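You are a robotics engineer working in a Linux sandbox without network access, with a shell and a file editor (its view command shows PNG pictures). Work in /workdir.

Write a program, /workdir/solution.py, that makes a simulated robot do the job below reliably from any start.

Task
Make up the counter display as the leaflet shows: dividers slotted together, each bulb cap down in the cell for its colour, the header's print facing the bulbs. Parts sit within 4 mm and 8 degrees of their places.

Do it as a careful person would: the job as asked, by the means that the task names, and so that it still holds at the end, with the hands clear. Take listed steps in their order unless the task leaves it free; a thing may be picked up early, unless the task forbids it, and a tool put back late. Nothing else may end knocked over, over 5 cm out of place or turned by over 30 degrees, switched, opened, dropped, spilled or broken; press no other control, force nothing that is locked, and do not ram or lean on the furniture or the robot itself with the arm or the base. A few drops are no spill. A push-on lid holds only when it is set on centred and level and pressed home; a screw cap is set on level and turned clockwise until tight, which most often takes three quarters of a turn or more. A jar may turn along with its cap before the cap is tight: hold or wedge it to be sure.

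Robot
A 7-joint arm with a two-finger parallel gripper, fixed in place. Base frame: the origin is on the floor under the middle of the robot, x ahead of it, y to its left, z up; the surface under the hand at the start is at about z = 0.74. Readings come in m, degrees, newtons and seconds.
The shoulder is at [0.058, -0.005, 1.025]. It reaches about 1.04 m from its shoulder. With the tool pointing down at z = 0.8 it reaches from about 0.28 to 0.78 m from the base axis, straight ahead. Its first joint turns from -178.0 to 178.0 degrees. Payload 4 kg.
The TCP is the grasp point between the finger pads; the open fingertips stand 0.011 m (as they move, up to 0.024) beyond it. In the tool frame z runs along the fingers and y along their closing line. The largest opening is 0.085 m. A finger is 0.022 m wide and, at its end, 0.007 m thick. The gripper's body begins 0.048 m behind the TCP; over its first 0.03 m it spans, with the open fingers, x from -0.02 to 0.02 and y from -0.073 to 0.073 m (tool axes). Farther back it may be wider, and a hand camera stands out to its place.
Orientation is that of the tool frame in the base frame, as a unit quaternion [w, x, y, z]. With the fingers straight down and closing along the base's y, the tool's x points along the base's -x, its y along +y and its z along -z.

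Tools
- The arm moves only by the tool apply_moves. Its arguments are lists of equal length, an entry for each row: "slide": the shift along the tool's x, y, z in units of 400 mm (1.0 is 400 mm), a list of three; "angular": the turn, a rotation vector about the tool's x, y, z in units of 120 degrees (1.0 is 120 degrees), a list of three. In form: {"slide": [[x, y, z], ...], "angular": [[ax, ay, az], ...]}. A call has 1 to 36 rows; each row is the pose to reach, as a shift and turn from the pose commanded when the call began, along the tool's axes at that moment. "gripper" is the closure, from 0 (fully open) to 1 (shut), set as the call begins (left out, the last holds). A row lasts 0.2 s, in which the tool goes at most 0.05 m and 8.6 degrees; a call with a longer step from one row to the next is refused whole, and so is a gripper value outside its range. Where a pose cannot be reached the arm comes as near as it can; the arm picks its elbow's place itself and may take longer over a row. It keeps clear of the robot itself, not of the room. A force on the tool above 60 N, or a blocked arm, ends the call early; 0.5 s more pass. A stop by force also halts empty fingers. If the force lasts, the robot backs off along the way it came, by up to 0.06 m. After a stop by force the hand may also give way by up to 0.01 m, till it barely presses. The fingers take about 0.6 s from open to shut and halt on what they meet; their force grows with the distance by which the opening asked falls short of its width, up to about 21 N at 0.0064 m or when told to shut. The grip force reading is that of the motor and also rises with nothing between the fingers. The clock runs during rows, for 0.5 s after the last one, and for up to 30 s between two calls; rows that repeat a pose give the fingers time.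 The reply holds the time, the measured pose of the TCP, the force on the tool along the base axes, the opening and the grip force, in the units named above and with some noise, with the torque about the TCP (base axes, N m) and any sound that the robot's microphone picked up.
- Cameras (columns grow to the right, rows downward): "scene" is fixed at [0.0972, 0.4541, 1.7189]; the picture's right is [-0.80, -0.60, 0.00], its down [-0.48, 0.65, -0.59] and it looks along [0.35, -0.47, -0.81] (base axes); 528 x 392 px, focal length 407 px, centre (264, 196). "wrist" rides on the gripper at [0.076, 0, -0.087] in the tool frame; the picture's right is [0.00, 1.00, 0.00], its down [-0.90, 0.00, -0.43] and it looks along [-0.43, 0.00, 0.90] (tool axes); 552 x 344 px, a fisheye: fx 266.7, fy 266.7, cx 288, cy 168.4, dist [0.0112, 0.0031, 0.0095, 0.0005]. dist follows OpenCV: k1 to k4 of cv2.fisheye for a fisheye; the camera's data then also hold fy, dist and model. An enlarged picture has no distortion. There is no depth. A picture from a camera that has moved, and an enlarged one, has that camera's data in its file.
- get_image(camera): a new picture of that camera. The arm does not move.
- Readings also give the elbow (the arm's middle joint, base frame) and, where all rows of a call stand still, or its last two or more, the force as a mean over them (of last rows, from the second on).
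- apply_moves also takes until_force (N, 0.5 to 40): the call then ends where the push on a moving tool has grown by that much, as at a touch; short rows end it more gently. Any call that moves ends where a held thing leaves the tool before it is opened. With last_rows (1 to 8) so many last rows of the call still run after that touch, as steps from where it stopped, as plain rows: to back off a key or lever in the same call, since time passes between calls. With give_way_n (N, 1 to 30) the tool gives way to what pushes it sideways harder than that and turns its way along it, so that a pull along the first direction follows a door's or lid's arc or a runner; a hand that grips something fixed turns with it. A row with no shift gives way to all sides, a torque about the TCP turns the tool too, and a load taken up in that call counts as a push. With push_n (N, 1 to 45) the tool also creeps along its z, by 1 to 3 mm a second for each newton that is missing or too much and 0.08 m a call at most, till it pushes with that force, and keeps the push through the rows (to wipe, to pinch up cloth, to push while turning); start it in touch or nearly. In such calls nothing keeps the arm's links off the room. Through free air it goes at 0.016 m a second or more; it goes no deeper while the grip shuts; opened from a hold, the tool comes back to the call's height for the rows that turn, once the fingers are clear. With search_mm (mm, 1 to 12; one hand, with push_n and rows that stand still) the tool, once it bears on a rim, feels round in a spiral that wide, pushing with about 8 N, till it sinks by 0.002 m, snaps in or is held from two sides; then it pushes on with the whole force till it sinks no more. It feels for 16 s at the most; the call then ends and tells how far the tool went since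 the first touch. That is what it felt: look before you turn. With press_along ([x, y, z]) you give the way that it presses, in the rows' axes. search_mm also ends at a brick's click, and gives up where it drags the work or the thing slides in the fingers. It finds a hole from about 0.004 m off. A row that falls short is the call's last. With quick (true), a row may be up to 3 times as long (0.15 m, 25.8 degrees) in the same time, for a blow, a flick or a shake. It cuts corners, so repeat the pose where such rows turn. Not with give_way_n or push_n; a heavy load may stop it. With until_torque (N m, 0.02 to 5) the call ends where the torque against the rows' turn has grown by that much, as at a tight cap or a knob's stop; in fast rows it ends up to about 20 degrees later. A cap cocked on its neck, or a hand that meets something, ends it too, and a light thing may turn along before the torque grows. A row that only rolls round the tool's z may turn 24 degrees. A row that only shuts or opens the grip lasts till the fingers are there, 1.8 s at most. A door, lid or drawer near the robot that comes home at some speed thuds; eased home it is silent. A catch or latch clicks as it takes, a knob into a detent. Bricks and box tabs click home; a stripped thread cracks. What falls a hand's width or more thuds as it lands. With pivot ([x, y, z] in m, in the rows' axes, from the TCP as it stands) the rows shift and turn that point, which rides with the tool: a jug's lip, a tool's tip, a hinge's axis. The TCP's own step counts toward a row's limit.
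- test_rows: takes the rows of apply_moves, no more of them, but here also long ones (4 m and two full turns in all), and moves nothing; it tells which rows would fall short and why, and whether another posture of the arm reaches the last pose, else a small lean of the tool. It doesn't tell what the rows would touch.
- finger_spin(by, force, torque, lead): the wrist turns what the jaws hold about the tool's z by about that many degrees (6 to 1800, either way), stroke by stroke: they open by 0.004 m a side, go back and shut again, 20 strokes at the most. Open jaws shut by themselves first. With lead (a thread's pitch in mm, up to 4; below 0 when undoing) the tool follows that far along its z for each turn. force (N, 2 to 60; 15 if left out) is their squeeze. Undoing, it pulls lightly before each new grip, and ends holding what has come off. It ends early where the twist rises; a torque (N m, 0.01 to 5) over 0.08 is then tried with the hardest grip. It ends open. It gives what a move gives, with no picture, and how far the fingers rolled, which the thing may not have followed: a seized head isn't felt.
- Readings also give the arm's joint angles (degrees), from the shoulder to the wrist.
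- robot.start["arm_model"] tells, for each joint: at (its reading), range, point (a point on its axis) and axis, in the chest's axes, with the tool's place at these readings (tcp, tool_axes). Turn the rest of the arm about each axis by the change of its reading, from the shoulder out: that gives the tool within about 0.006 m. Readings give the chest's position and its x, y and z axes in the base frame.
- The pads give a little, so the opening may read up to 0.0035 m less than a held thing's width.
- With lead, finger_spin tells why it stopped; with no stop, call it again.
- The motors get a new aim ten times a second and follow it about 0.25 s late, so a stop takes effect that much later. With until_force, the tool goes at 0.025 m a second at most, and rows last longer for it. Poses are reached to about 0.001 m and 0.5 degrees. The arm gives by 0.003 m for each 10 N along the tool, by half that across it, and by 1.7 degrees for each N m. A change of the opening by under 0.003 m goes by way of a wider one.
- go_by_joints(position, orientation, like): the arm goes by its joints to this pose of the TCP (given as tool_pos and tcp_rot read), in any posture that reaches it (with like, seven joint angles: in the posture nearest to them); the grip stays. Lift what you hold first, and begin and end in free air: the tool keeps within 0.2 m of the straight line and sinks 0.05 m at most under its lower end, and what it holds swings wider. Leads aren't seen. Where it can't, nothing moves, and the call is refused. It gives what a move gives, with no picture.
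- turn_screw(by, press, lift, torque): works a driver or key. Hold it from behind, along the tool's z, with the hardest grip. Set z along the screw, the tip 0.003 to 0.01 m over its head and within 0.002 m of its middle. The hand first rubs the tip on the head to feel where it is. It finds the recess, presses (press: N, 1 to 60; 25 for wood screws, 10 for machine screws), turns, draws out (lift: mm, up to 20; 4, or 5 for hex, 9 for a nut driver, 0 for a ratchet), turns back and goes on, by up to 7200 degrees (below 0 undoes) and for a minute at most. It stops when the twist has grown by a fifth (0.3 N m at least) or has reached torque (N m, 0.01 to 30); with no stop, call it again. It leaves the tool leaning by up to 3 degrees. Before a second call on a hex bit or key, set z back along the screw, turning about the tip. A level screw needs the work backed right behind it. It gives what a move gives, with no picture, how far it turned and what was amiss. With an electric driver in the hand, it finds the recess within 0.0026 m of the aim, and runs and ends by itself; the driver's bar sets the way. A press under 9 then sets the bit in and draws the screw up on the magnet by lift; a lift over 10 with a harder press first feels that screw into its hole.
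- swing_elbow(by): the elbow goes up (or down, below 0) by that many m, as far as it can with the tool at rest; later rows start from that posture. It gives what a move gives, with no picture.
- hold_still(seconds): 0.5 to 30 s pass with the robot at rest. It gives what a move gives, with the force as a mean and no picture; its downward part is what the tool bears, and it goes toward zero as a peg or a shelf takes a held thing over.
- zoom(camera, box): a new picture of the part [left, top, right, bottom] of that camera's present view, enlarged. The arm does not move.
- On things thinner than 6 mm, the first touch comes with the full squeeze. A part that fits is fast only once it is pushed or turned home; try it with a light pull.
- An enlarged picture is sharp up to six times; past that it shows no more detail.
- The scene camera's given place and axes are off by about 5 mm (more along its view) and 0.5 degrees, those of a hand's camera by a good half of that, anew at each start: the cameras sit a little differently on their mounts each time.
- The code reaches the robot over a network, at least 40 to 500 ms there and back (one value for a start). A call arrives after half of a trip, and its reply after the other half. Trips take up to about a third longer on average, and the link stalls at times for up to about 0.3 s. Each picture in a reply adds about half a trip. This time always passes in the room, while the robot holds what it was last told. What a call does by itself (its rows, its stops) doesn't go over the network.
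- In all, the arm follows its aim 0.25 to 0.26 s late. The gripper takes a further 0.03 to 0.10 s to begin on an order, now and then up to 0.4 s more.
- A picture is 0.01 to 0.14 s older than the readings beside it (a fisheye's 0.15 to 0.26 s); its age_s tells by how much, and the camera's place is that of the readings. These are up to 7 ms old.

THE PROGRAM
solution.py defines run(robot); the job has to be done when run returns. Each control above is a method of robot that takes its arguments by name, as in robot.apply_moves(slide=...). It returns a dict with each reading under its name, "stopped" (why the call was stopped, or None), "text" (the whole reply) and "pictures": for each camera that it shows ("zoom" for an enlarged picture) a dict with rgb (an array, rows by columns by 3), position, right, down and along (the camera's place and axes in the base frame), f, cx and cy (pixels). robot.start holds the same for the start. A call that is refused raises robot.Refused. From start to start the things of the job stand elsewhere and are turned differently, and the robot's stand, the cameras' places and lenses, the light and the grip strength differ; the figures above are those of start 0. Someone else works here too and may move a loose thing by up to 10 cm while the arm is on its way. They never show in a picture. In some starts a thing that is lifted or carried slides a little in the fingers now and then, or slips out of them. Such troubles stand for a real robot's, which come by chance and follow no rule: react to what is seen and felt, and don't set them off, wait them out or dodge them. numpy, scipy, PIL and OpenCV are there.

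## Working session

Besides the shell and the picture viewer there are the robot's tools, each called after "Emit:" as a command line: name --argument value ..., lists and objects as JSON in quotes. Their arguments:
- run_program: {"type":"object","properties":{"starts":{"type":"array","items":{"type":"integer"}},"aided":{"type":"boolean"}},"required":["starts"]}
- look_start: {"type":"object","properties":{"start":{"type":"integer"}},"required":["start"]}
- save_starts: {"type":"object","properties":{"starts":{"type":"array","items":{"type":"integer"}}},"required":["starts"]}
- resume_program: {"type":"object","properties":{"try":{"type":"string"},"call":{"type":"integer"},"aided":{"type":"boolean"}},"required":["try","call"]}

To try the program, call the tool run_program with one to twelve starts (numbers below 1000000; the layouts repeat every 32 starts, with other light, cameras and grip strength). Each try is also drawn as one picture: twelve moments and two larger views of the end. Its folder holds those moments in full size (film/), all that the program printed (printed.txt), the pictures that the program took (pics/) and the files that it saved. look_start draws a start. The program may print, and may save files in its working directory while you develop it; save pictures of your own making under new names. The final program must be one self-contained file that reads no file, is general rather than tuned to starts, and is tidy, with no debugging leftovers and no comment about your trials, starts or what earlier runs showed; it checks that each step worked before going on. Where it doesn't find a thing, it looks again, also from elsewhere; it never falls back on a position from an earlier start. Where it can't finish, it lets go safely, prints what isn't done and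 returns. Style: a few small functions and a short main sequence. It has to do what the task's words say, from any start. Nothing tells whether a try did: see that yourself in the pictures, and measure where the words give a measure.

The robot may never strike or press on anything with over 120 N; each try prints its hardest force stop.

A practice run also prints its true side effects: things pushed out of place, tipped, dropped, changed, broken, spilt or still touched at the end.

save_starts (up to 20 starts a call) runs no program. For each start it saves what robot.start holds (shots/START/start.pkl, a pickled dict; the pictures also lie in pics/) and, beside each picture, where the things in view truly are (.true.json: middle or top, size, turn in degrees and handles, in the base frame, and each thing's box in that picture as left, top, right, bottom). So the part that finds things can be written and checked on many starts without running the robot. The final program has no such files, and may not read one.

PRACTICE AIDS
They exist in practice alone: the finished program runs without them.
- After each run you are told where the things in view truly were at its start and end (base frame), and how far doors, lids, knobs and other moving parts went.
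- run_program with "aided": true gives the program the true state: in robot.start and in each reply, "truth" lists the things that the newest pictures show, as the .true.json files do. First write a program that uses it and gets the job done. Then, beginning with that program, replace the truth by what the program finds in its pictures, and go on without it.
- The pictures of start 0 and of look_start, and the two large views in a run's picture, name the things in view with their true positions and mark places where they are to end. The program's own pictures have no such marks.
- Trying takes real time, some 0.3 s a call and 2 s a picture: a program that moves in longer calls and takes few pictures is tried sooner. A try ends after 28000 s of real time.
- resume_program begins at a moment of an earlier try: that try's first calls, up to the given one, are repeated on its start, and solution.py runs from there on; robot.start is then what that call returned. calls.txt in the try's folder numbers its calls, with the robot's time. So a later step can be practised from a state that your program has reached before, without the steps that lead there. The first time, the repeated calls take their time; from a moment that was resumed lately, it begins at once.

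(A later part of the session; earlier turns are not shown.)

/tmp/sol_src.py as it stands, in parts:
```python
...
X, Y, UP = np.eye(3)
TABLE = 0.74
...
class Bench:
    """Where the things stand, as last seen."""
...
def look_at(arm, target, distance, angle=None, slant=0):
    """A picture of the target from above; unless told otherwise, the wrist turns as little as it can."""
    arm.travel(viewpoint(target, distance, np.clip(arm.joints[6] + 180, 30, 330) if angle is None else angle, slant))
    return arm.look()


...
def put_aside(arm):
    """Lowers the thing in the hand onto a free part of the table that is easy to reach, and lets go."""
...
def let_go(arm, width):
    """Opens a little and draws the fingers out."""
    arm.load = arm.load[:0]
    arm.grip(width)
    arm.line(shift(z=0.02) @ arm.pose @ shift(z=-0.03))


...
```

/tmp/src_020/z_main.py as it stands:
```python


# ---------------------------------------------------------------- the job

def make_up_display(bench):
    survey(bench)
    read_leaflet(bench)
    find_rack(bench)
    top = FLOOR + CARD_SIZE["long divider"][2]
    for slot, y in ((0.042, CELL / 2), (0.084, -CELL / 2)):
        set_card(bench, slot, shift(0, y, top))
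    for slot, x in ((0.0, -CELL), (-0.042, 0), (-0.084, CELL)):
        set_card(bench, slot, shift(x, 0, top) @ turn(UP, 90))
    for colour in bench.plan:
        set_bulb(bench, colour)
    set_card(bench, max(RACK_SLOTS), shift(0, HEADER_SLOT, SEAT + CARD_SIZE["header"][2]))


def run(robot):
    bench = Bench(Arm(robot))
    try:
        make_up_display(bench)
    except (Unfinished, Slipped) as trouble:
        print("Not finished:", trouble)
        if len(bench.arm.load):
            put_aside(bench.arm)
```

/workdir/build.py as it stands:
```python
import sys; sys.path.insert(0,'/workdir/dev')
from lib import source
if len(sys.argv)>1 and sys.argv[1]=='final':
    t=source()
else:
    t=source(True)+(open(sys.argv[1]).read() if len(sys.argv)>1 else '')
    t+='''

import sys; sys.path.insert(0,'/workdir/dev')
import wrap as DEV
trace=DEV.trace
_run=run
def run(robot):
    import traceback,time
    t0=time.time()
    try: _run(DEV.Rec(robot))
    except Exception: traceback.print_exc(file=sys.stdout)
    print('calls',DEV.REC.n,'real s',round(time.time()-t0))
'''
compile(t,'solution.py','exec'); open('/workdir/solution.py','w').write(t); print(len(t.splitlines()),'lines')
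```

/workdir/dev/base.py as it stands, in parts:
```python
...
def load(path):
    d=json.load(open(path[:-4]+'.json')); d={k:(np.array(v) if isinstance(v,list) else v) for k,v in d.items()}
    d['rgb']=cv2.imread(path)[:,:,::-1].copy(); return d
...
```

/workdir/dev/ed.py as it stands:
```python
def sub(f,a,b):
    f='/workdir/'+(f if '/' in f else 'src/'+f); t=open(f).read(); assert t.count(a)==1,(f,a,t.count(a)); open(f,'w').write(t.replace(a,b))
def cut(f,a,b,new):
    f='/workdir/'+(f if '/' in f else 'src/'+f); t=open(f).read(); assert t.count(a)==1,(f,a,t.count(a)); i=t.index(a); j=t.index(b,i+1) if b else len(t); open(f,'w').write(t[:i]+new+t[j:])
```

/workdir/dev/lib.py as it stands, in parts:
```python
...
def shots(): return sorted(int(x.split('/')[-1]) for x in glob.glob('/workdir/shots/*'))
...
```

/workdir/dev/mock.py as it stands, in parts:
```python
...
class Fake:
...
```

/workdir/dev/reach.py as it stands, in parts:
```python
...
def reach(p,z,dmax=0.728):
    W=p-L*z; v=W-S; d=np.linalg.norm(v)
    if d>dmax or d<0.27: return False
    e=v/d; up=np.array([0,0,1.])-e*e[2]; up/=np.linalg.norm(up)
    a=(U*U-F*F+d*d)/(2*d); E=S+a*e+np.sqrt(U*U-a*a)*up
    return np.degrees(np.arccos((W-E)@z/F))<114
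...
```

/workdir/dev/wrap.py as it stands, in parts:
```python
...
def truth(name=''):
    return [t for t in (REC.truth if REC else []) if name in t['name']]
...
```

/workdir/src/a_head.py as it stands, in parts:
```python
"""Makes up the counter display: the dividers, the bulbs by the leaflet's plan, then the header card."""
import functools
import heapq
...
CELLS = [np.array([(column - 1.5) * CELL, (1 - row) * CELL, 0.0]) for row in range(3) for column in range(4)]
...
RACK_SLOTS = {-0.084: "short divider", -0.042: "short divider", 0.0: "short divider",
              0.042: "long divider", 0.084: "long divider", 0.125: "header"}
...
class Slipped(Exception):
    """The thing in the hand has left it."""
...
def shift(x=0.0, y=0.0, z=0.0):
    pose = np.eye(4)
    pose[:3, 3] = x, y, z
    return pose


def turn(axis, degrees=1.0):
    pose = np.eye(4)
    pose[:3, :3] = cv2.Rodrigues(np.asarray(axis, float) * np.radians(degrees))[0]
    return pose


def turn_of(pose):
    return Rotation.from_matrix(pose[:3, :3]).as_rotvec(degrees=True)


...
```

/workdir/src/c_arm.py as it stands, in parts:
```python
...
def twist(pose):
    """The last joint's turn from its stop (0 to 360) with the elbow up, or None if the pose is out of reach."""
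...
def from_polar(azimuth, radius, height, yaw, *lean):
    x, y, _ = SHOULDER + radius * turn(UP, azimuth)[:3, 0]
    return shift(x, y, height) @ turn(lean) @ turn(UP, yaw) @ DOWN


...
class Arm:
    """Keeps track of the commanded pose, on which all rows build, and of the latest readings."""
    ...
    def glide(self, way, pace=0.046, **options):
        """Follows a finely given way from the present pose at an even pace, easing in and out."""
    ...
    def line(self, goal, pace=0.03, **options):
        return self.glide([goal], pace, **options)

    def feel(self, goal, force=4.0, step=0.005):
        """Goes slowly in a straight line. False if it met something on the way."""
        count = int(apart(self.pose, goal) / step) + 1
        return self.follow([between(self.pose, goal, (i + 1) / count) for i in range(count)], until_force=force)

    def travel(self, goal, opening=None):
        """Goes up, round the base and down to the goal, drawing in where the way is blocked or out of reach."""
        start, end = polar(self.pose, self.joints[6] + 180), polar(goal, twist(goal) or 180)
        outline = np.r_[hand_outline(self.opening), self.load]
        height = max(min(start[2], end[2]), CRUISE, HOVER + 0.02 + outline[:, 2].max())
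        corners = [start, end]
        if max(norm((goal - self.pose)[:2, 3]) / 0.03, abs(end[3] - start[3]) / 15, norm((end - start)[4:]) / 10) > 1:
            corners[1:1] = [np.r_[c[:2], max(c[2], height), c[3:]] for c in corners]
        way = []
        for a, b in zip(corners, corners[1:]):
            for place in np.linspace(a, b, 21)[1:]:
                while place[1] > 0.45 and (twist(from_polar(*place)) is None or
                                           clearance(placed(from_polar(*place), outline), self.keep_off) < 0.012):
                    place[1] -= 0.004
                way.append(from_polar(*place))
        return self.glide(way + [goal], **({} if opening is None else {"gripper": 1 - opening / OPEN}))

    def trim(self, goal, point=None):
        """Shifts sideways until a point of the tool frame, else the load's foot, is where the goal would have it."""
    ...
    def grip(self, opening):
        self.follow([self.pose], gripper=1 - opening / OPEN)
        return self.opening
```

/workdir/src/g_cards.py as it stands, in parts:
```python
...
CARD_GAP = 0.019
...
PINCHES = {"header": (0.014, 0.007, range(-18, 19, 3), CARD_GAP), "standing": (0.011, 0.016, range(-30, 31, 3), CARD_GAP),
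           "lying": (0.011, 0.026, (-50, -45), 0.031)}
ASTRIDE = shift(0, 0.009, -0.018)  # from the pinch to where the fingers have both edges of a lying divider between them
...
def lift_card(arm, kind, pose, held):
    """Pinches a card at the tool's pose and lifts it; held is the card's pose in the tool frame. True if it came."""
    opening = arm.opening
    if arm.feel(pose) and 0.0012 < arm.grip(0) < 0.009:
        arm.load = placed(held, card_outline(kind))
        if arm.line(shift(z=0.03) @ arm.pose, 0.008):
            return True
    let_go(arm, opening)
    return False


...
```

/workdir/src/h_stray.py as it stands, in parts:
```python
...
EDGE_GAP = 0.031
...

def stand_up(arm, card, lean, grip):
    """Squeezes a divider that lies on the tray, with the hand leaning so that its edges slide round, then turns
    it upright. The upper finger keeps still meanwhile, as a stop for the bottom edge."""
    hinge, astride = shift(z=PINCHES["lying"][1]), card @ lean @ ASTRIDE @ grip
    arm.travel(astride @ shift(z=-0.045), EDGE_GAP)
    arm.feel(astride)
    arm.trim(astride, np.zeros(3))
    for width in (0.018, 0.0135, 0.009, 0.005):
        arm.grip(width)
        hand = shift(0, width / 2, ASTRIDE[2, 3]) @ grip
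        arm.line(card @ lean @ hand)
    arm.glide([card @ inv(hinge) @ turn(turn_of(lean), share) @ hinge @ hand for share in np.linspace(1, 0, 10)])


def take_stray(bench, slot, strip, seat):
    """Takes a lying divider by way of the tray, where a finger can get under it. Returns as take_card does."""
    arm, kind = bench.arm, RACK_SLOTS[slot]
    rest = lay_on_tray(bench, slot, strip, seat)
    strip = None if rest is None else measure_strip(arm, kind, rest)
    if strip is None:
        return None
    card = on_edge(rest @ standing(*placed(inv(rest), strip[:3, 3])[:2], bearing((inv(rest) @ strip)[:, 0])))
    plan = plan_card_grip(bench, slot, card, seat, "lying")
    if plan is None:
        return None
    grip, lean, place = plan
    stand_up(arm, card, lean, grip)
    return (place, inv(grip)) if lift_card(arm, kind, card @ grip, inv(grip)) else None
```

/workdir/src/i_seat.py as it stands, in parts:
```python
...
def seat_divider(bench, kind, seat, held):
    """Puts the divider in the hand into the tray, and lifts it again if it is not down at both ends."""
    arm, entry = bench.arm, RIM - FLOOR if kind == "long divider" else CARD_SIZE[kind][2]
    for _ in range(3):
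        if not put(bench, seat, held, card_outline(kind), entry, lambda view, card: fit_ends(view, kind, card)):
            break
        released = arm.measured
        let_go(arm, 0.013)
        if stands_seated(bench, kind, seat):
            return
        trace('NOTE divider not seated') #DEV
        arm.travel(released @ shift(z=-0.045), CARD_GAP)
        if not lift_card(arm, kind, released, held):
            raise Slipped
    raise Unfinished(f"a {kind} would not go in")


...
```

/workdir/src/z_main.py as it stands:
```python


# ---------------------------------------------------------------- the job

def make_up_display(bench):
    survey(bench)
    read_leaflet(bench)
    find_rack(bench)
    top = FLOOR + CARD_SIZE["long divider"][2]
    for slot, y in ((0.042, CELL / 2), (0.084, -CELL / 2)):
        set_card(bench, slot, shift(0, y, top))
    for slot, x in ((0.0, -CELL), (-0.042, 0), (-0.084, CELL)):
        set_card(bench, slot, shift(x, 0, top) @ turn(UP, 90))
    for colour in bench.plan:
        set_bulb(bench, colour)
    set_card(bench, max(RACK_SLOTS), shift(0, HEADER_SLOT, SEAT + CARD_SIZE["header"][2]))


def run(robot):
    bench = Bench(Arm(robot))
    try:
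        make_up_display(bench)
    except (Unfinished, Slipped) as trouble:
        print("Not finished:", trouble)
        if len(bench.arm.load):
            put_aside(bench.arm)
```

```bash
cd /workdir && ls runs | tail -12; awk '/^  #/{n=substr($1,2)+0} n>=44&&n<=54' runs/026_start16/log.txt | cut -c1-420
```

```text
022_start5
022_start7
023_start5
023_start7
024_start5
024_start7
025_start5
025_start7
026_start16
026_start18
026_start5
026_start7
  #44 apply_moves {'rows': 7} t=104.4 p=[0.1227, 0.457, 0.7918] F=[0.8, 0.1, 0.4] T=[0.02, 0.01, 0.02] w=0.0021 g=38.2 j=[123, 41, 36, 127, -14, -2, 63]  
  #45 apply_moves {'gripper': 0.588, 'rows': 1} t=105.6 p=[0.1228, 0.4568, 0.7916] F=[-0.9, 0.6, 0.0] T=[0.01, 0.0, 0.01] w=0.0345 g=0.1 j=[123, 41, 36, 127, -14, -3, 63]  
  #46 apply_moves {'rows': 5} t=108.6 p=[0.1124, 0.4454, 0.8379] F=[-0.5, 0.2, 0.4] T=[0.01, 0.02, 0.04] w=0.0345 g=0.1 j=[136, 38, 51, 128, -48, 8, 98]  
  #47 apply_moves {'rows': 20} t=113.3 p=[0.2105, 0.3649, 0.9282] F=[0.3, -0.7, -0.7] T=[-0.01, -0.01, 0.0] w=0.0345 g=0.0 j=[120, 48, 92, 108, -49, 79, 41]  
  #48 get_image {'camera': 'wrist'} t=None p=None F=None T=None w=None g=None j=[]  taken
   strip fit [-0.0084  0.0009  0.002  -6.0088  1.3097  0.0226] [1.     1.     0.9583 1.    ] [np.float32(0.35601783), np.float32(0.020937145)]
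NOTE strip 0.72 [0.223 0.385 0.792] top toward 52 slope 6.0
   TRUE strip err mm [ 0.4 -0.2 -2.1] {'name': 'long divider', 'centre': [0.223, 0.384, 0.79], 'size': [0.254, 0.003, 0.026], 'yaw': 142.0, 'tilt': 90, 'foot_top_z': [0.778, 0.803]}
GRIP (np.float64(0.05199999999999996), 180, 0, -45, 180) 32.3577365416269
  #49 apply_moves {'gripper': 0.635, 'rows': 21} t=118.2 p=[0.2781, 0.3847, 0.9697] F=[0.6, -0.7, 0.7] T=[0.0, 0.0, 0.02] w=0.0305 g=0.1 j=[62, 53, 9, 50, -6, 117, -86]  out of reach, approached as far as the arm can: row 15 (row 15: joint 6 at its end (1 is at the shoulder); short by 0.005 m and 6.0 degrees)
  #50 apply_moves {'until_force': 4.0, 'rows': 34} t=125.0 p=[0.2695, 0.3632, 0.8279] F=[0.3, -0.4, -0.3] T=[-0.01, 0.04, 0.0] w=0.0305 g=0.0 j=[64, 62, 11, 61, -8, 102, -92] stopped in row 31: the force on the tool changed by as much as was asked; the commanded pose now lies on the row's line, as far along as the tool got stopped in row 31: the force on the tool changed by as much as was asked; the commanded pose no
  #51 apply_moves {'rows': 2} t=126.1 p=[0.2682, 0.3604, 0.8279] F=[-1.0, 0.2, -0.1] T=[0.0, 0.0, 0.01] w=0.0305 g=0.0 j=[64, 62, 11, 62, -8, 101, -92]  
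  #52 apply_moves {'rows': 2} t=127.1 p=[0.2682, 0.36, 0.8277] F=[0.0, 2.2, 2.1] T=[0.02, -0.01, 0.01] w=0.0305 g=0.0 j=[64, 62, 11, 62, -8, 101, -92]  
  #53 apply_moves {'gripper': 0.788, 'rows': 1} t=128.2 p=[0.2673, 0.3597, 0.8275] F=[-1.2, -0.7, 0.7] T=[0.02, -0.01, 0.0] w=0.018 g=0.0 j=[64, 62, 11, 63, -8, 101, -92]  
  #54 apply_moves {'rows': 4} t=130.1 p=[0.2696, 0.3612, 0.8086] F=[2.1, 2.2, 11.9] T=[0.06, 0.07, -0.01] w=0.0214 g=4.2 j=[64, 64, 11, 62, -8, 99, -93]  
```

```bash
cd /workdir && cat dev/wrap.py; cat dev/lib.py; cat dev/mock.py; cat dev/t_stray.py; cat dev/ev.py
```

```text
import cv2,pickle,sys,time,numpy as np
np.set_printoptions(precision=4,suppress=True,linewidth=200)
LOG=None; REC=None
def trace(*a):
    global LOG
    if LOG is None: LOG=open('log.txt','w')
    print(*a,file=LOG,flush=True)
def truth(name=''):
    return [t for t in (REC.truth if REC else []) if name in t['name']]
class Rec:
    def __init__(s,robot):
        global REC; REC=s
        s._r=robot; s.start=robot.start; s.Refused=robot.Refused; s.n=0; s.f=open('rec.pkl','wb'); s._save('start',{},robot.start); s.truth=robot.start.get('truth',[]); s.t0=time.time()
    def _save(s,name,kw,r):
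        q={k:v for k,v in r.items() if k!='pictures'}; q['pictures']={c:{k:(v if k!='rgb' else cv2.imencode('.png',v)[1]) for k,v in p.items()} for c,p in r.get('pictures',{}).items()}
        pickle.dump((s.n,name,kw,q),s.f); s.f.flush()
    def __getattr__(s,name):
        f=getattr(s._r,name)
        def call(**kw):
            r=f(**kw); s.n+=1; s._save(name,kw,r)
            if r.get('truth'): s.truth=r['truth']
            extra=[x for x in r['text'].split('\n') if x.split(':')[0] not in ('clock','tool_pos','tcp_rot','force','torque','gripper_width','grip_force','joint angles','elbow','chest position','chest axes','mean force','truth') and 'joints allow' not in x and x.strip()]
            o={k:(round(v,3) if isinstance(v,float) else v) for k,v in kw.items() if k not in('slide','angular')}
            if 'slide' in kw: o['rows']=len(kw['slide'])
            trace(f"  #{s.n} {name} {o} t={r.get('clock')} p={r.get('tool_pos')} F={r.get('force')} T={r.get('torque')} w={r.get('gripper_width')} g={r.get('grip_force')} j={[round(x) for x in r.get('joint angles',[])]}",r.get('stopped') or '',' | '.join(extra)[:300])
            return r
        return call
def near(name,p):
    T=truth(name)
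    return min(T,key=lambda t:np.linalg.norm(np.array(t['centre'])-p)) if T else None
def card(c,kind):
    if c is None: return
    h=0.075 if kind=='header' else 0.013; m=c[:3,3]-c[:3,2]*h; t=near(kind,m)
    if t: trace('   TRUE card err mm',np.round((np.array(t['centre'])-m)@c[:3,:3]*1000,1),'yaw',round((t['yaw']-np.degrees(np.arctan2(c[1,0],c[0,0]))+90)%180-90,1),'tilt',t['tilt'])
def bulb(b,miss):
    m=b[:3,3]-b[:3,2]*0.014; t=near('bulb',m); tilt=round(np.degrees(np.arccos(min(1,b[2,2]))))
    if tilt: trace('NOTE lying bulb at',b[:3,3].round(3),'cap toward',round(np.degrees(np.arctan2(-b[1,2],-b[0,2]))))
    trace('   low look miss',None if miss is None else (miss*1000).round(1),'z',b[2,3].round(4))
    if t and np.linalg.norm(np.array(t['centre'])-m)<0.02: trace('   TRUE bulb err mm',np.round((np.array(t['centre'])-m)*1000,1),'tilt',t['tilt'],'yaw',t['yaw'])
def held(tool,h,seen):
    c=tool@h; t=near('',c[:3,3]-[0,0,0.014] if h[2,3]>-1 else 0)
    for name,dz in (('divider',0.013),('header',0.075),('bulb',0.014)):
        m=c[:3,3]-c[:3,2]*dz; t=near(name,m)
        if t and np.linalg.norm(np.array(t['centre'])-m)<0.02:
            trace('   TRUE held',name,'moved in hand mm (tool axes)',np.round((np.array(t['centre'])-m)@tool[:3,:3]*1000,1),'left after look',None if seen is None else np.round((np.array(t['centre'])-seen[:3,3]+seen[:3,2]*dz)@tool[:3,:3]*1000,1),'tilt',t['tilt'])
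def strip(score,c,kind):
    if c is None: trace('   strip none',score); return
    t=near(kind,c[:3,3]); trace('NOTE strip',round(float(score),2),c[:3,3].round(3),'top toward',round(np.degrees(np.arctan2(c[1,1],c[0,1]))),'slope',round(np.degrees(c[2,0]),1))
    if t: trace('   TRUE strip err mm',np.round((np.array(t['centre'])-c[:3,3])@c[:3,:3]*1000,1),t)
import sys,glob,json,types,time,pickle,re,os
sys.path.insert(0,'/workdir/dev')
import numpy as np, cv2
from base import load
from reach import truth
def source(dev=False):
    t=''.join(open(f).read() for f in sorted(glob.glob('/workdir/src/[a-z]_*.py')))
    if not dev: return ''.join(l for l in t.splitlines(True) if '#DEV' not in l)
    return t
def module(dev=False):
    m=types.ModuleType('sol'); open('/tmp/sol_src.py','w').write(source(dev)); 
    if dev: m.trace=print; import wrap; m.DEV=wrap
    exec(compile(source(dev),'/tmp/sol_src.py','exec'),m.__dict__); return m
def shots(): return sorted(int(x.split('/')[-1]) for x in glob.glob('/workdir/shots/*'))
def record(run,start='*'):
    d=glob.glob(f'/workdir/runs/{run:03d}_start{start}')[0]; f=open(d+'/rec.pkl','rb'); out=[]
    while True:
        try: out.append(pickle.load(f))
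        except EOFError: break
    for r in out:
        for p in r[3]['pictures'].values(): p['rgb']=cv2.imdecode(p['rgb'],1)
    return out
def pics(rec,cam='wrist'): return [(r[0],r[3]['pictures'][cam]) for r in rec[1:] if cam in r[3]['pictures']]
"""Plans offline on true layouts: reach, grips and travel paths, with a kinematic stand-in for the robot."""
from lib import *
from scipy.spatial.transform import Rotation as Rot
S=module(True); globals().update({k:v for k,v in vars(S).items() if not k.startswith('__') and k!='truth'})
class Fake:
    def __init__(s,start):
        s.start=start; s.P=shift(*start['tool_pos']); s.P[:3,:3]=Rot.from_quat(np.roll(start['tcp_rot'],-1)).as_matrix(); s.w=0.085; s.j=start['joint angles'][6]+180; s.bad=[]; s.rows=0
    def apply_moves(s,slide,angular,gripper=None,**kw):
        assert len(slide)<=36; last=np.eye(4)
        if gripper is not None: assert 0<=gripper<=1; s.w=0.085*(1-gripper)
        for a,b in zip(slide,angular):
            T=shift(*np.array(a)*.4)@turn(b,120); d=inv(last)@T; last=T; s.rows+=1
            assert norm(d[:3,3])<=0.05 and norm(turn_of(d))<=8.6,(norm(d[:3,3]),norm(turn_of(d)))
            tw=twist(s.P@T)
            if tw is None: s.bad.append('reach')
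            else:
                s.j+=wrap(tw-s.j)
                if not -12<s.j<372: s.bad.append('twist%d'%s.j)
        s.P=s.P@last
        return dict(tool_pos=s.P[:3,3],tcp_rot=np.roll(Rot.from_matrix(s.P[:3,:3]).as_quat(),1),gripper_width=s.w,stopped=None,force=[0,0,0],torque=[0,0,0],**{'joint angles':[0]*6+[s.j-180]})
def bench_of(s):
    T=truth(s); f=Fake(pickle.load(open(f'/workdir/shots/{s}/start.pkl','rb'))); b=Bench(Arm(f))
    t=[t for t in T if 'tray' in t['name']][0]; h=[t for t in T if 'header' in t['name']][0]
    b.tray=standing(*t['centre'][:2],t['yaw'])@shift(0,-0.0039); b.rack=standing(*h['centre'][:2],h['yaw'])@shift(0,-0.125)
    b.loose=[(t['name'].split()[0],np.array(t['centre'])+[0,0,0.014]) for t in T if 'bulb' in t['name'] and t['tilt']<20]
    return f,b
if __name__=='__main__':
  for s in map(int,sys.argv[1:]):
    f,b=bench_of(s); L=[]; S.trace=lambda *a:L.append(a); t0=time.time(); top=0.788
    for slot,seat in ((0.042,shift(0,.031,top)),(0.084,shift(0,-.031,top)),(0.0,shift(-CELL,0,top)@turn(UP,90)),(-.042,shift(0,0,top)@turn(UP,90)),(-.084,shift(CELL,0,top)@turn(UP,90)),(0.125,shift(0,HEADER_SLOT,0.894))):
        try: grip,lean,place=plan_card_grip(b,slot,b.card(slot),seat,"header" if slot>0.1 else "standing")
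        except Unfinished as e: print('  ',e); b.slots.remove(slot); continue
        pick=b.card(slot)@lean@grip; a=b.arm; a.load=np.zeros((0,3))
        a.travel(viewpoint(b.card(slot)[:3,3],0.27,np.clip(twist(pick),25,335))); a.travel(pick@shift(z=-.045),CARD_GAP); a.line(pick); a.line(shift(z=.03)@pick); a.load=placed(inv(grip),card_outline(RACK_SLOTS[slot])); a.travel(shift(z=0.07)@b.tray@place@grip)
        b.slots.remove(slot); b.seated.append(card_solid(RACK_SLOTS[slot],seat,0))
    print(s,' | '.join('%d,%d,p%d,r%d:%d'%(l[1][0]*1000,l[1][1],l[1][2],l[1][3],l[2]) for l in L if l[0]=='GRIP'),sorted(set(f.bad))[:3],f.rows,'%.0fs'%(time.time()-t0))
from mock import *
top=0.788
SEQ=((0.042,shift(0,.031,top)),(0.084,shift(0,-.031,top)),(0.0,shift(-CELL,0,top)@turn(UP,90)),(-.042,shift(0,0,top)@turn(UP,90)),(-.084,shift(CELL,0,top)@turn(UP,90)))
for s in map(int,sys.argv[1:]):
    f,b=bench_of(s); row=[]; t0=time.time()
    T=truth(s)
    for slot,seat in SEQ:
        for way in (1,-1):
            L=[]; S.trace=lambda *a:L.append(a)
            strip=b.rack@shift(0,slot+way*0.018,0.756)@turn(UP,0 if way>0 else 180)
            p=plan_edge_grip(b,slot,strip,seat); u=[l[1] for l in L if 'places' in l[0]][0]
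            g=L[-1]
            row.append(('NONE' if p is None else '%d p%d:%d'%(g[1][0]*1000,g[1][1],g[2]))+'/%d'%u)
        b.slots.remove(slot); b.seated.append(card_solid(RACK_SLOTS[slot],seat,0))
    print(s,' | '.join(row),'%.0fs'%(time.time()-t0),flush=True)
import sys,glob,re
import numpy as np
for d in sorted(glob.glob(f'/workdir/runs/{int(sys.argv[1]):03d}_start*'),key=lambda d:int(d.split('start')[1])):
    L=open(d+'/log.txt').read().split('\n'); n=0; out=[]; miss=0; tries=0
    for l in L:
        m=re.match(r'  #(\d+)',l)
        if m: n=int(m[1])
        if 'left the tool' in l: out.append(f'#{n} SLIP '+re.search(r'p=\[.*?\]',l)[0])
        elif m and 'stopped' in l and 'as much as was asked' not in l and 'it sank' not in l: out.append(f'#{n} '+l[l.index('stopped'):][:90])
        m=re.search(r'TRUE held (\w+) moved in hand mm \(tool axes\) \[(.*?)\].*tilt (\d+)',l)
        if m and (np.abs(np.array(m[2].split(),float)).max()>2.6 or int(m[3])>2): out.append(f'#{n} slid {m[1]} [{m[2]}] tilt {m[3]}')
        m=re.search(r'held .* tray \[(.*?)\]',l)
        if m and np.abs(np.array(m[1].split(),float)).max()>0.004: out.append(f'#{n} tray moved {m[1]}')
        if 'tray None' in l: out.append(f'#{n} notray')
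        m=re.search(r'short of seat (\S+)',l)
        if m:
            tries+=1
            if float(m[1])>0.003: out.append(f'#{n} short {float(m[1])*1000:.0f}')
        if l.startswith('NOTE'): out.append(f'#{n} '+l[5:])
    print(d.split('/')[-1],f'({tries} puts):','; '.join(out))
```

```bash
cd /workdir && cat dev/ed.py && grep -h -A2 "^GRIP (np.float64([-0-9.e]*), [0-9]*, [-0-9]*, -[45][05]," runs/026_start7/log.txt runs/026_start5/log.txt runs/025_start*/log.txt | grep until_force | cut -c1-200
```

```text
def sub(f,a,b):
    f='/workdir/'+(f if '/' in f else 'src/'+f); t=open(f).read(); assert t.count(a)==1,(f,a,t.count(a)); open(f,'w').write(t.replace(a,b))
def cut(f,a,b,new):
    f='/workdir/'+(f if '/' in f else 'src/'+f); t=open(f).read(); assert t.count(a)==1,(f,a,t.count(a)); i=t.index(a); j=t.index(b,i+1) if b else len(t); open(f,'w').write(t[:i]+new+t[j:])
  #46 apply_moves {'until_force': 4.0, 'rows': 10} t=106.9 p=[0.4742, -0.0879, 0.8025] F=[-0.5, -0.5, -1.7] T=[-0.01, -0.03, -0.02] w=0.031 g=0.0 j=[-37, 52, 2, 97, -43, 68, 69]  
  #101 apply_moves {'until_force': 4.0, 'rows': 9} t=216.8 p=[0.4767, -0.0924, 0.8033] F=[-0.4, -0.3, -0.4] T=[0.01, -0.04, -0.01] w=0.0311 g=0.0 j=[50, 55, 48, 117, 17, 26, -29]  
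  #55 apply_moves {'until_force': 4.0, 'rows': 9} t=135.2 p=[0.5139, 0.0449, 0.802] F=[0.1, -0.1, -0.5] T=[-0.02, -0.01, 0.01] w=0.0306 g=0.1 j=[-56, 68, -59, 101, 14, 40, 7]  
  #101 apply_moves {'until_force': 4.0, 'rows': 10} t=234.7 p=[0.5176, 0.0423, 0.8037] F=[0.4, -0.4, -0.5] T=[-0.03, -0.01, 0.0] w=0.0307 g=0.0 j=[25, 53, -8, 93, 49, 70, -67]  
  #45 apply_moves {'until_force': 4.0, 'rows': 10} t=108.2 p=[0.4781, -0.1083, 0.8025] F=[-1.6, -0.1, -0.8] T=[-0.02, 0.0, -0.02] w=0.0311 g=0.1 j=[-40, 53, -1, 91, -37, 70, 67]  
  #104 apply_moves {'until_force': 4.0, 'rows': 10} t=228.9 p=[0.479, -0.1147, 0.802] F=[0.5, 0.9, -0.7] T=[-0.03, 0.01, 0.02] w=0.0307 g=0.1 j=[-32, 54, 14, 91, -46, 77, 74]  
```

```bash
cd /workdir && cat > /tmp/e.py <<'EOF'
import sys; sys.path.insert(0,'/workdir/dev')
from ed import *
sub('c_arm.py','''        """Goes up, round the base and down to the goal, drawing in where the way is blocked or out of reach."""''',
'''        """Goes up, round the base and down to the goal. Where the way is blocked or out of reach, the arm
        draws in and the hand leans less."""''')
sub('c_arm.py','''                    place[1] -= 0.004
''','''                    place[1] -= 0.004
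                while norm(place[4:]) > 10 and twist(from_polar(*place)) is None:
                    place[4:] *= 0.9
''')
sub('g_cards.py','''    opening = arm.opening
    if arm.feel(pose)''','''    if arm.feel(pose)''')
sub('g_cards.py','''    let_go(arm, opening)
''','''    let_go(arm, CARD_GAP)
''')
cut('h_stray.py','def stand_up','def take_stray','''def stand_up(arm, card, lean, grip):
    """Squeezes a divider that lies on the tray, with the hand leaning so that its edges slide round, then turns
    it upright. The upper finger keeps still meanwhile, as a stop for the bottom edge. False if something is in the way."""
    hinge, astride = shift(z=PINCHES["lying"][1]), card @ lean @ ASTRIDE @ grip
    arm.travel(astride @ shift(z=-0.045), EDGE_GAP)
    if not arm.feel(astride):
        let_go(arm, EDGE_GAP)
        return False
    arm.trim(astride, np.zeros(3))
    for width in (0.018, 0.0135, 0.009, 0.005):
        arm.grip(width)
        hand = shift(0, width / 2, ASTRIDE[2, 3]) @ grip
        arm.line(card @ lean @ hand)
    return arm.glide([card @ inv(hinge) @ turn(turn_of(lean), share) @ hinge @ hand for share in np.linspace(1, 0, 10)])


''')
sub('h_stray.py','''    stand_up(arm, card, lean, grip)
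    return (place, inv(grip)) if lift_card(arm, kind, card @ grip, inv(grip)) else None''',
'''    lifted = stand_up(arm, card, lean, grip) and lift_card(arm, kind, card @ grip, inv(grip))
    return (place, inv(grip)) if lifted else None''')
sub('c_arm.py','''            raise Slipped
''','''            raise Slipped("a thing slipped out of the fingers")
''')
sub('i_seat.py','''            raise Slipped
''','''            raise Slipped(f"a {kind} could not be lifted again")
''')
cut('z_main.py','def run(robot)','','''def withdraw(arm, home):
    """Sets down what the hand still holds and takes the hand out of the way."""
    with contextlib.suppress(Unfinished, Slipped):
        if len(arm.load):
            put_aside(arm)
    arm.travel(home)


def run(robot):
    bench = Bench(Arm(robot))
    home = bench.arm.pose
    try:
        make_up_display(bench)
    except (Unfinished, Slipped, robot.Refused) as trouble:
        left = [RACK_SLOTS[slot] for slot in bench.slots] + ["bulb"] * (len(CELLS) - bench.filled)
        print(f"Not finished: {trouble}. Not in place:", ", ".join(f"{left.count(k)} x {k}" for k in sorted(set(left))))
    withdraw(bench.arm, home)
''')
sub('a_head.py','import functools','import contextlib\nimport functools')
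EOF
python /tmp/e.py && python build.py && cd dev && python - <<'EOF'
from mock import *
for s in shots():
    st=pickle.load(open(f'/workdir/shots/{s}/start.pkl','rb')); T=truth(s)
    t=[t for t in T if 'tray' in t['name']][0]
    f=Fake(st); print(s, st['tool_pos'], round(twist(f.P) or -1), round(st['joint angles'][6]+180), t['centre'], round(float(np.linalg.norm(np.array(t['centre'][:2])-st['tool_pos'][:2])),2))
EOF
```

```text
1396 lines
0 [0.4668, -0.2783, 1.0248] 34 45 [0.551, -0.004, 0.769] 0.29
1 [0.4876, -0.1339, 1.0279] 17 35 [0.584, -0.193, 0.769] 0.11
2 [0.4784, 0.0972, 1.0487] 347 323 [0.367, 0.421, 0.769] 0.34
3 [0.4499, 0.185, 0.9965] 335 321 [0.447, 0.044, 0.769] 0.14
4 [0.4842, 0.2465, 1.0447] 330 321 [0.335, 0.365, 0.769] 0.19
5 [0.4598, 0.0104, 1.0694] 358 317 [0.461, 0.092, 0.769] 0.08
6 [-0.0107, 0.3761, 1.0899] 259 258 [0.271, 0.482, 0.769] 0.3
7 [0.3025, -0.3879, 1.0627] 58 62 [0.425, -0.065, 0.769] 0.35
8 [0.2813, 0.3635, 0.9939] 301 301 [0.546, 0.126, 0.769] 0.36
9 [0.4937, 0.2272, 0.9862] 332 318 [0.381, 0.355, 0.769] 0.17
10 [0.5402, 0.0561, 1.0102] 353 330 [0.257, 0.378, 0.769] 0.43
11 [0.5237, 0.1454, 0.9888] 343 321 [0.497, -0.012, 0.769] 0.16
12 [0.4724, 0.2685, 1.0121] 327 321 [0.381, 0.393, 0.769] 0.15
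13 [0.4437, -0.2286, 1.0574] 31 43 [0.441, 0.016, 0.769] 0.24
14 [0.3075, 0.3418, 1.0765] 306 306 [0.382, 0.456, 0.769] 0.14
15 [0.5332, -0.1047, 1.0172] 12 29 [0.51, -0.039, 0.769] 0.07
16 [0.3201, 0.3467, 1.0412] 307 307 [0.251, 0.424, 0.769] 0.1
17 [0.3427, -0.2512, 0.9859] 42 45 [0.478, -0.05, 0.769] 0.24
18 [0.5287, 0.0348, 1.0064] 356 331 [0.438, 0.421, 0.769] 0.4
19 [0.438, -0.1689, 1.0918] 24 32 [0.439, 0.102, 0.769] 0.27
20 [0.464, -0.2014, 1.0196] 26 41 [0.407, 0.144, 0.769] 0.35
21 [0.327, 0.3232, 1.0587] 310 309 [0.413, 0.106, 0.769] 0.23
22 [0.4484, 0.3071, 1.0627] 322 320 [0.43, -0.037, 0.769] 0.34
23 [0.4905, 0.0762, 1.0044] 350 329 [0.419, 0.126, 0.769] 0.09
24 [-0.0035, 0.4597, 1.0077] 262 261 [0.303, 0.515, 0.769] 0.31
25 [0.331, 0.3192, 1.0332] 310 310 [0.273, 0.333, 0.769] 0.06
26 [0.4439, 0.1198, 1.0525] 343 321 [0.387, 0.393, 0.769] 0.28
27 [0.3514, 0.2416, 1.0828] 320 318 [0.263, 0.509, 0.769] 0.28
28 [0.2055, 0.444, 1.0032] 288 288 [0.421, 0.457, 0.769] 0.22
29 [0.397, 0.2829, 1.0173] 320 316 [0.374, 0.374, 0.769] 0.09
30 [0.4192, 0.1892, 1.0887] 332 324 [0.349, 0.519, 0.769] 0.34
31 [0.4467, -0.1091, 1.0498] 16 23 [0.426, 0.014, 0.769] 0.12
33 [0.5419, 0.0378, 1.0012] 356 332 [0.584, -0.193, 0.769] 0.23
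34 [0.3945, 0.1775, 1.0161] 332 322 [0.367, 0.421, 0.769] 0.25
56 [0.1555, 0.4327, 1.0764] 282 283 [0.303, 0.515, 0.769] 0.17
65 [0.4871, -0.2409, 0.9945] 29 42 [0.584, -0.193, 0.769] 0.11
```

```bash
cd /workdir && cat > /tmp/e.py <<'EOF'
import sys; sys.path.insert(0,'/workdir/dev')
from ed import *
cut('z_main.py','def withdraw','','''def withdraw(arm):
    """Sets down what the hand still holds and raises the hand clear of everything."""
    with contextlib.suppress(Unfinished, Slipped):
        if len(arm.load):
            put_aside(arm)
    with contextlib.suppress(Unfinished):
        look_at(arm, arm.pose[:3, 3] * [1, 1, 0] + TABLE * UP, 0.4)


def run(robot):
    bench = Bench(Arm(robot))
    try:
        make_up_display(bench)
    except (Unfinished, Slipped, robot.Refused) as trouble:
        left = [RACK_SLOTS[slot] for slot in bench.slots] + ["bulb"] * (len(CELLS) - bench.filled)
        print(f"Not finished: {trouble}. Not in place:", ", ".join(f"{left.count(k)} x {k}" for k in sorted(set(left))))
    withdraw(bench.arm)
''')
EOF
python /tmp/e.py && python build.py && cp -r src /tmp/src_027
```

```text
1396 lines
```

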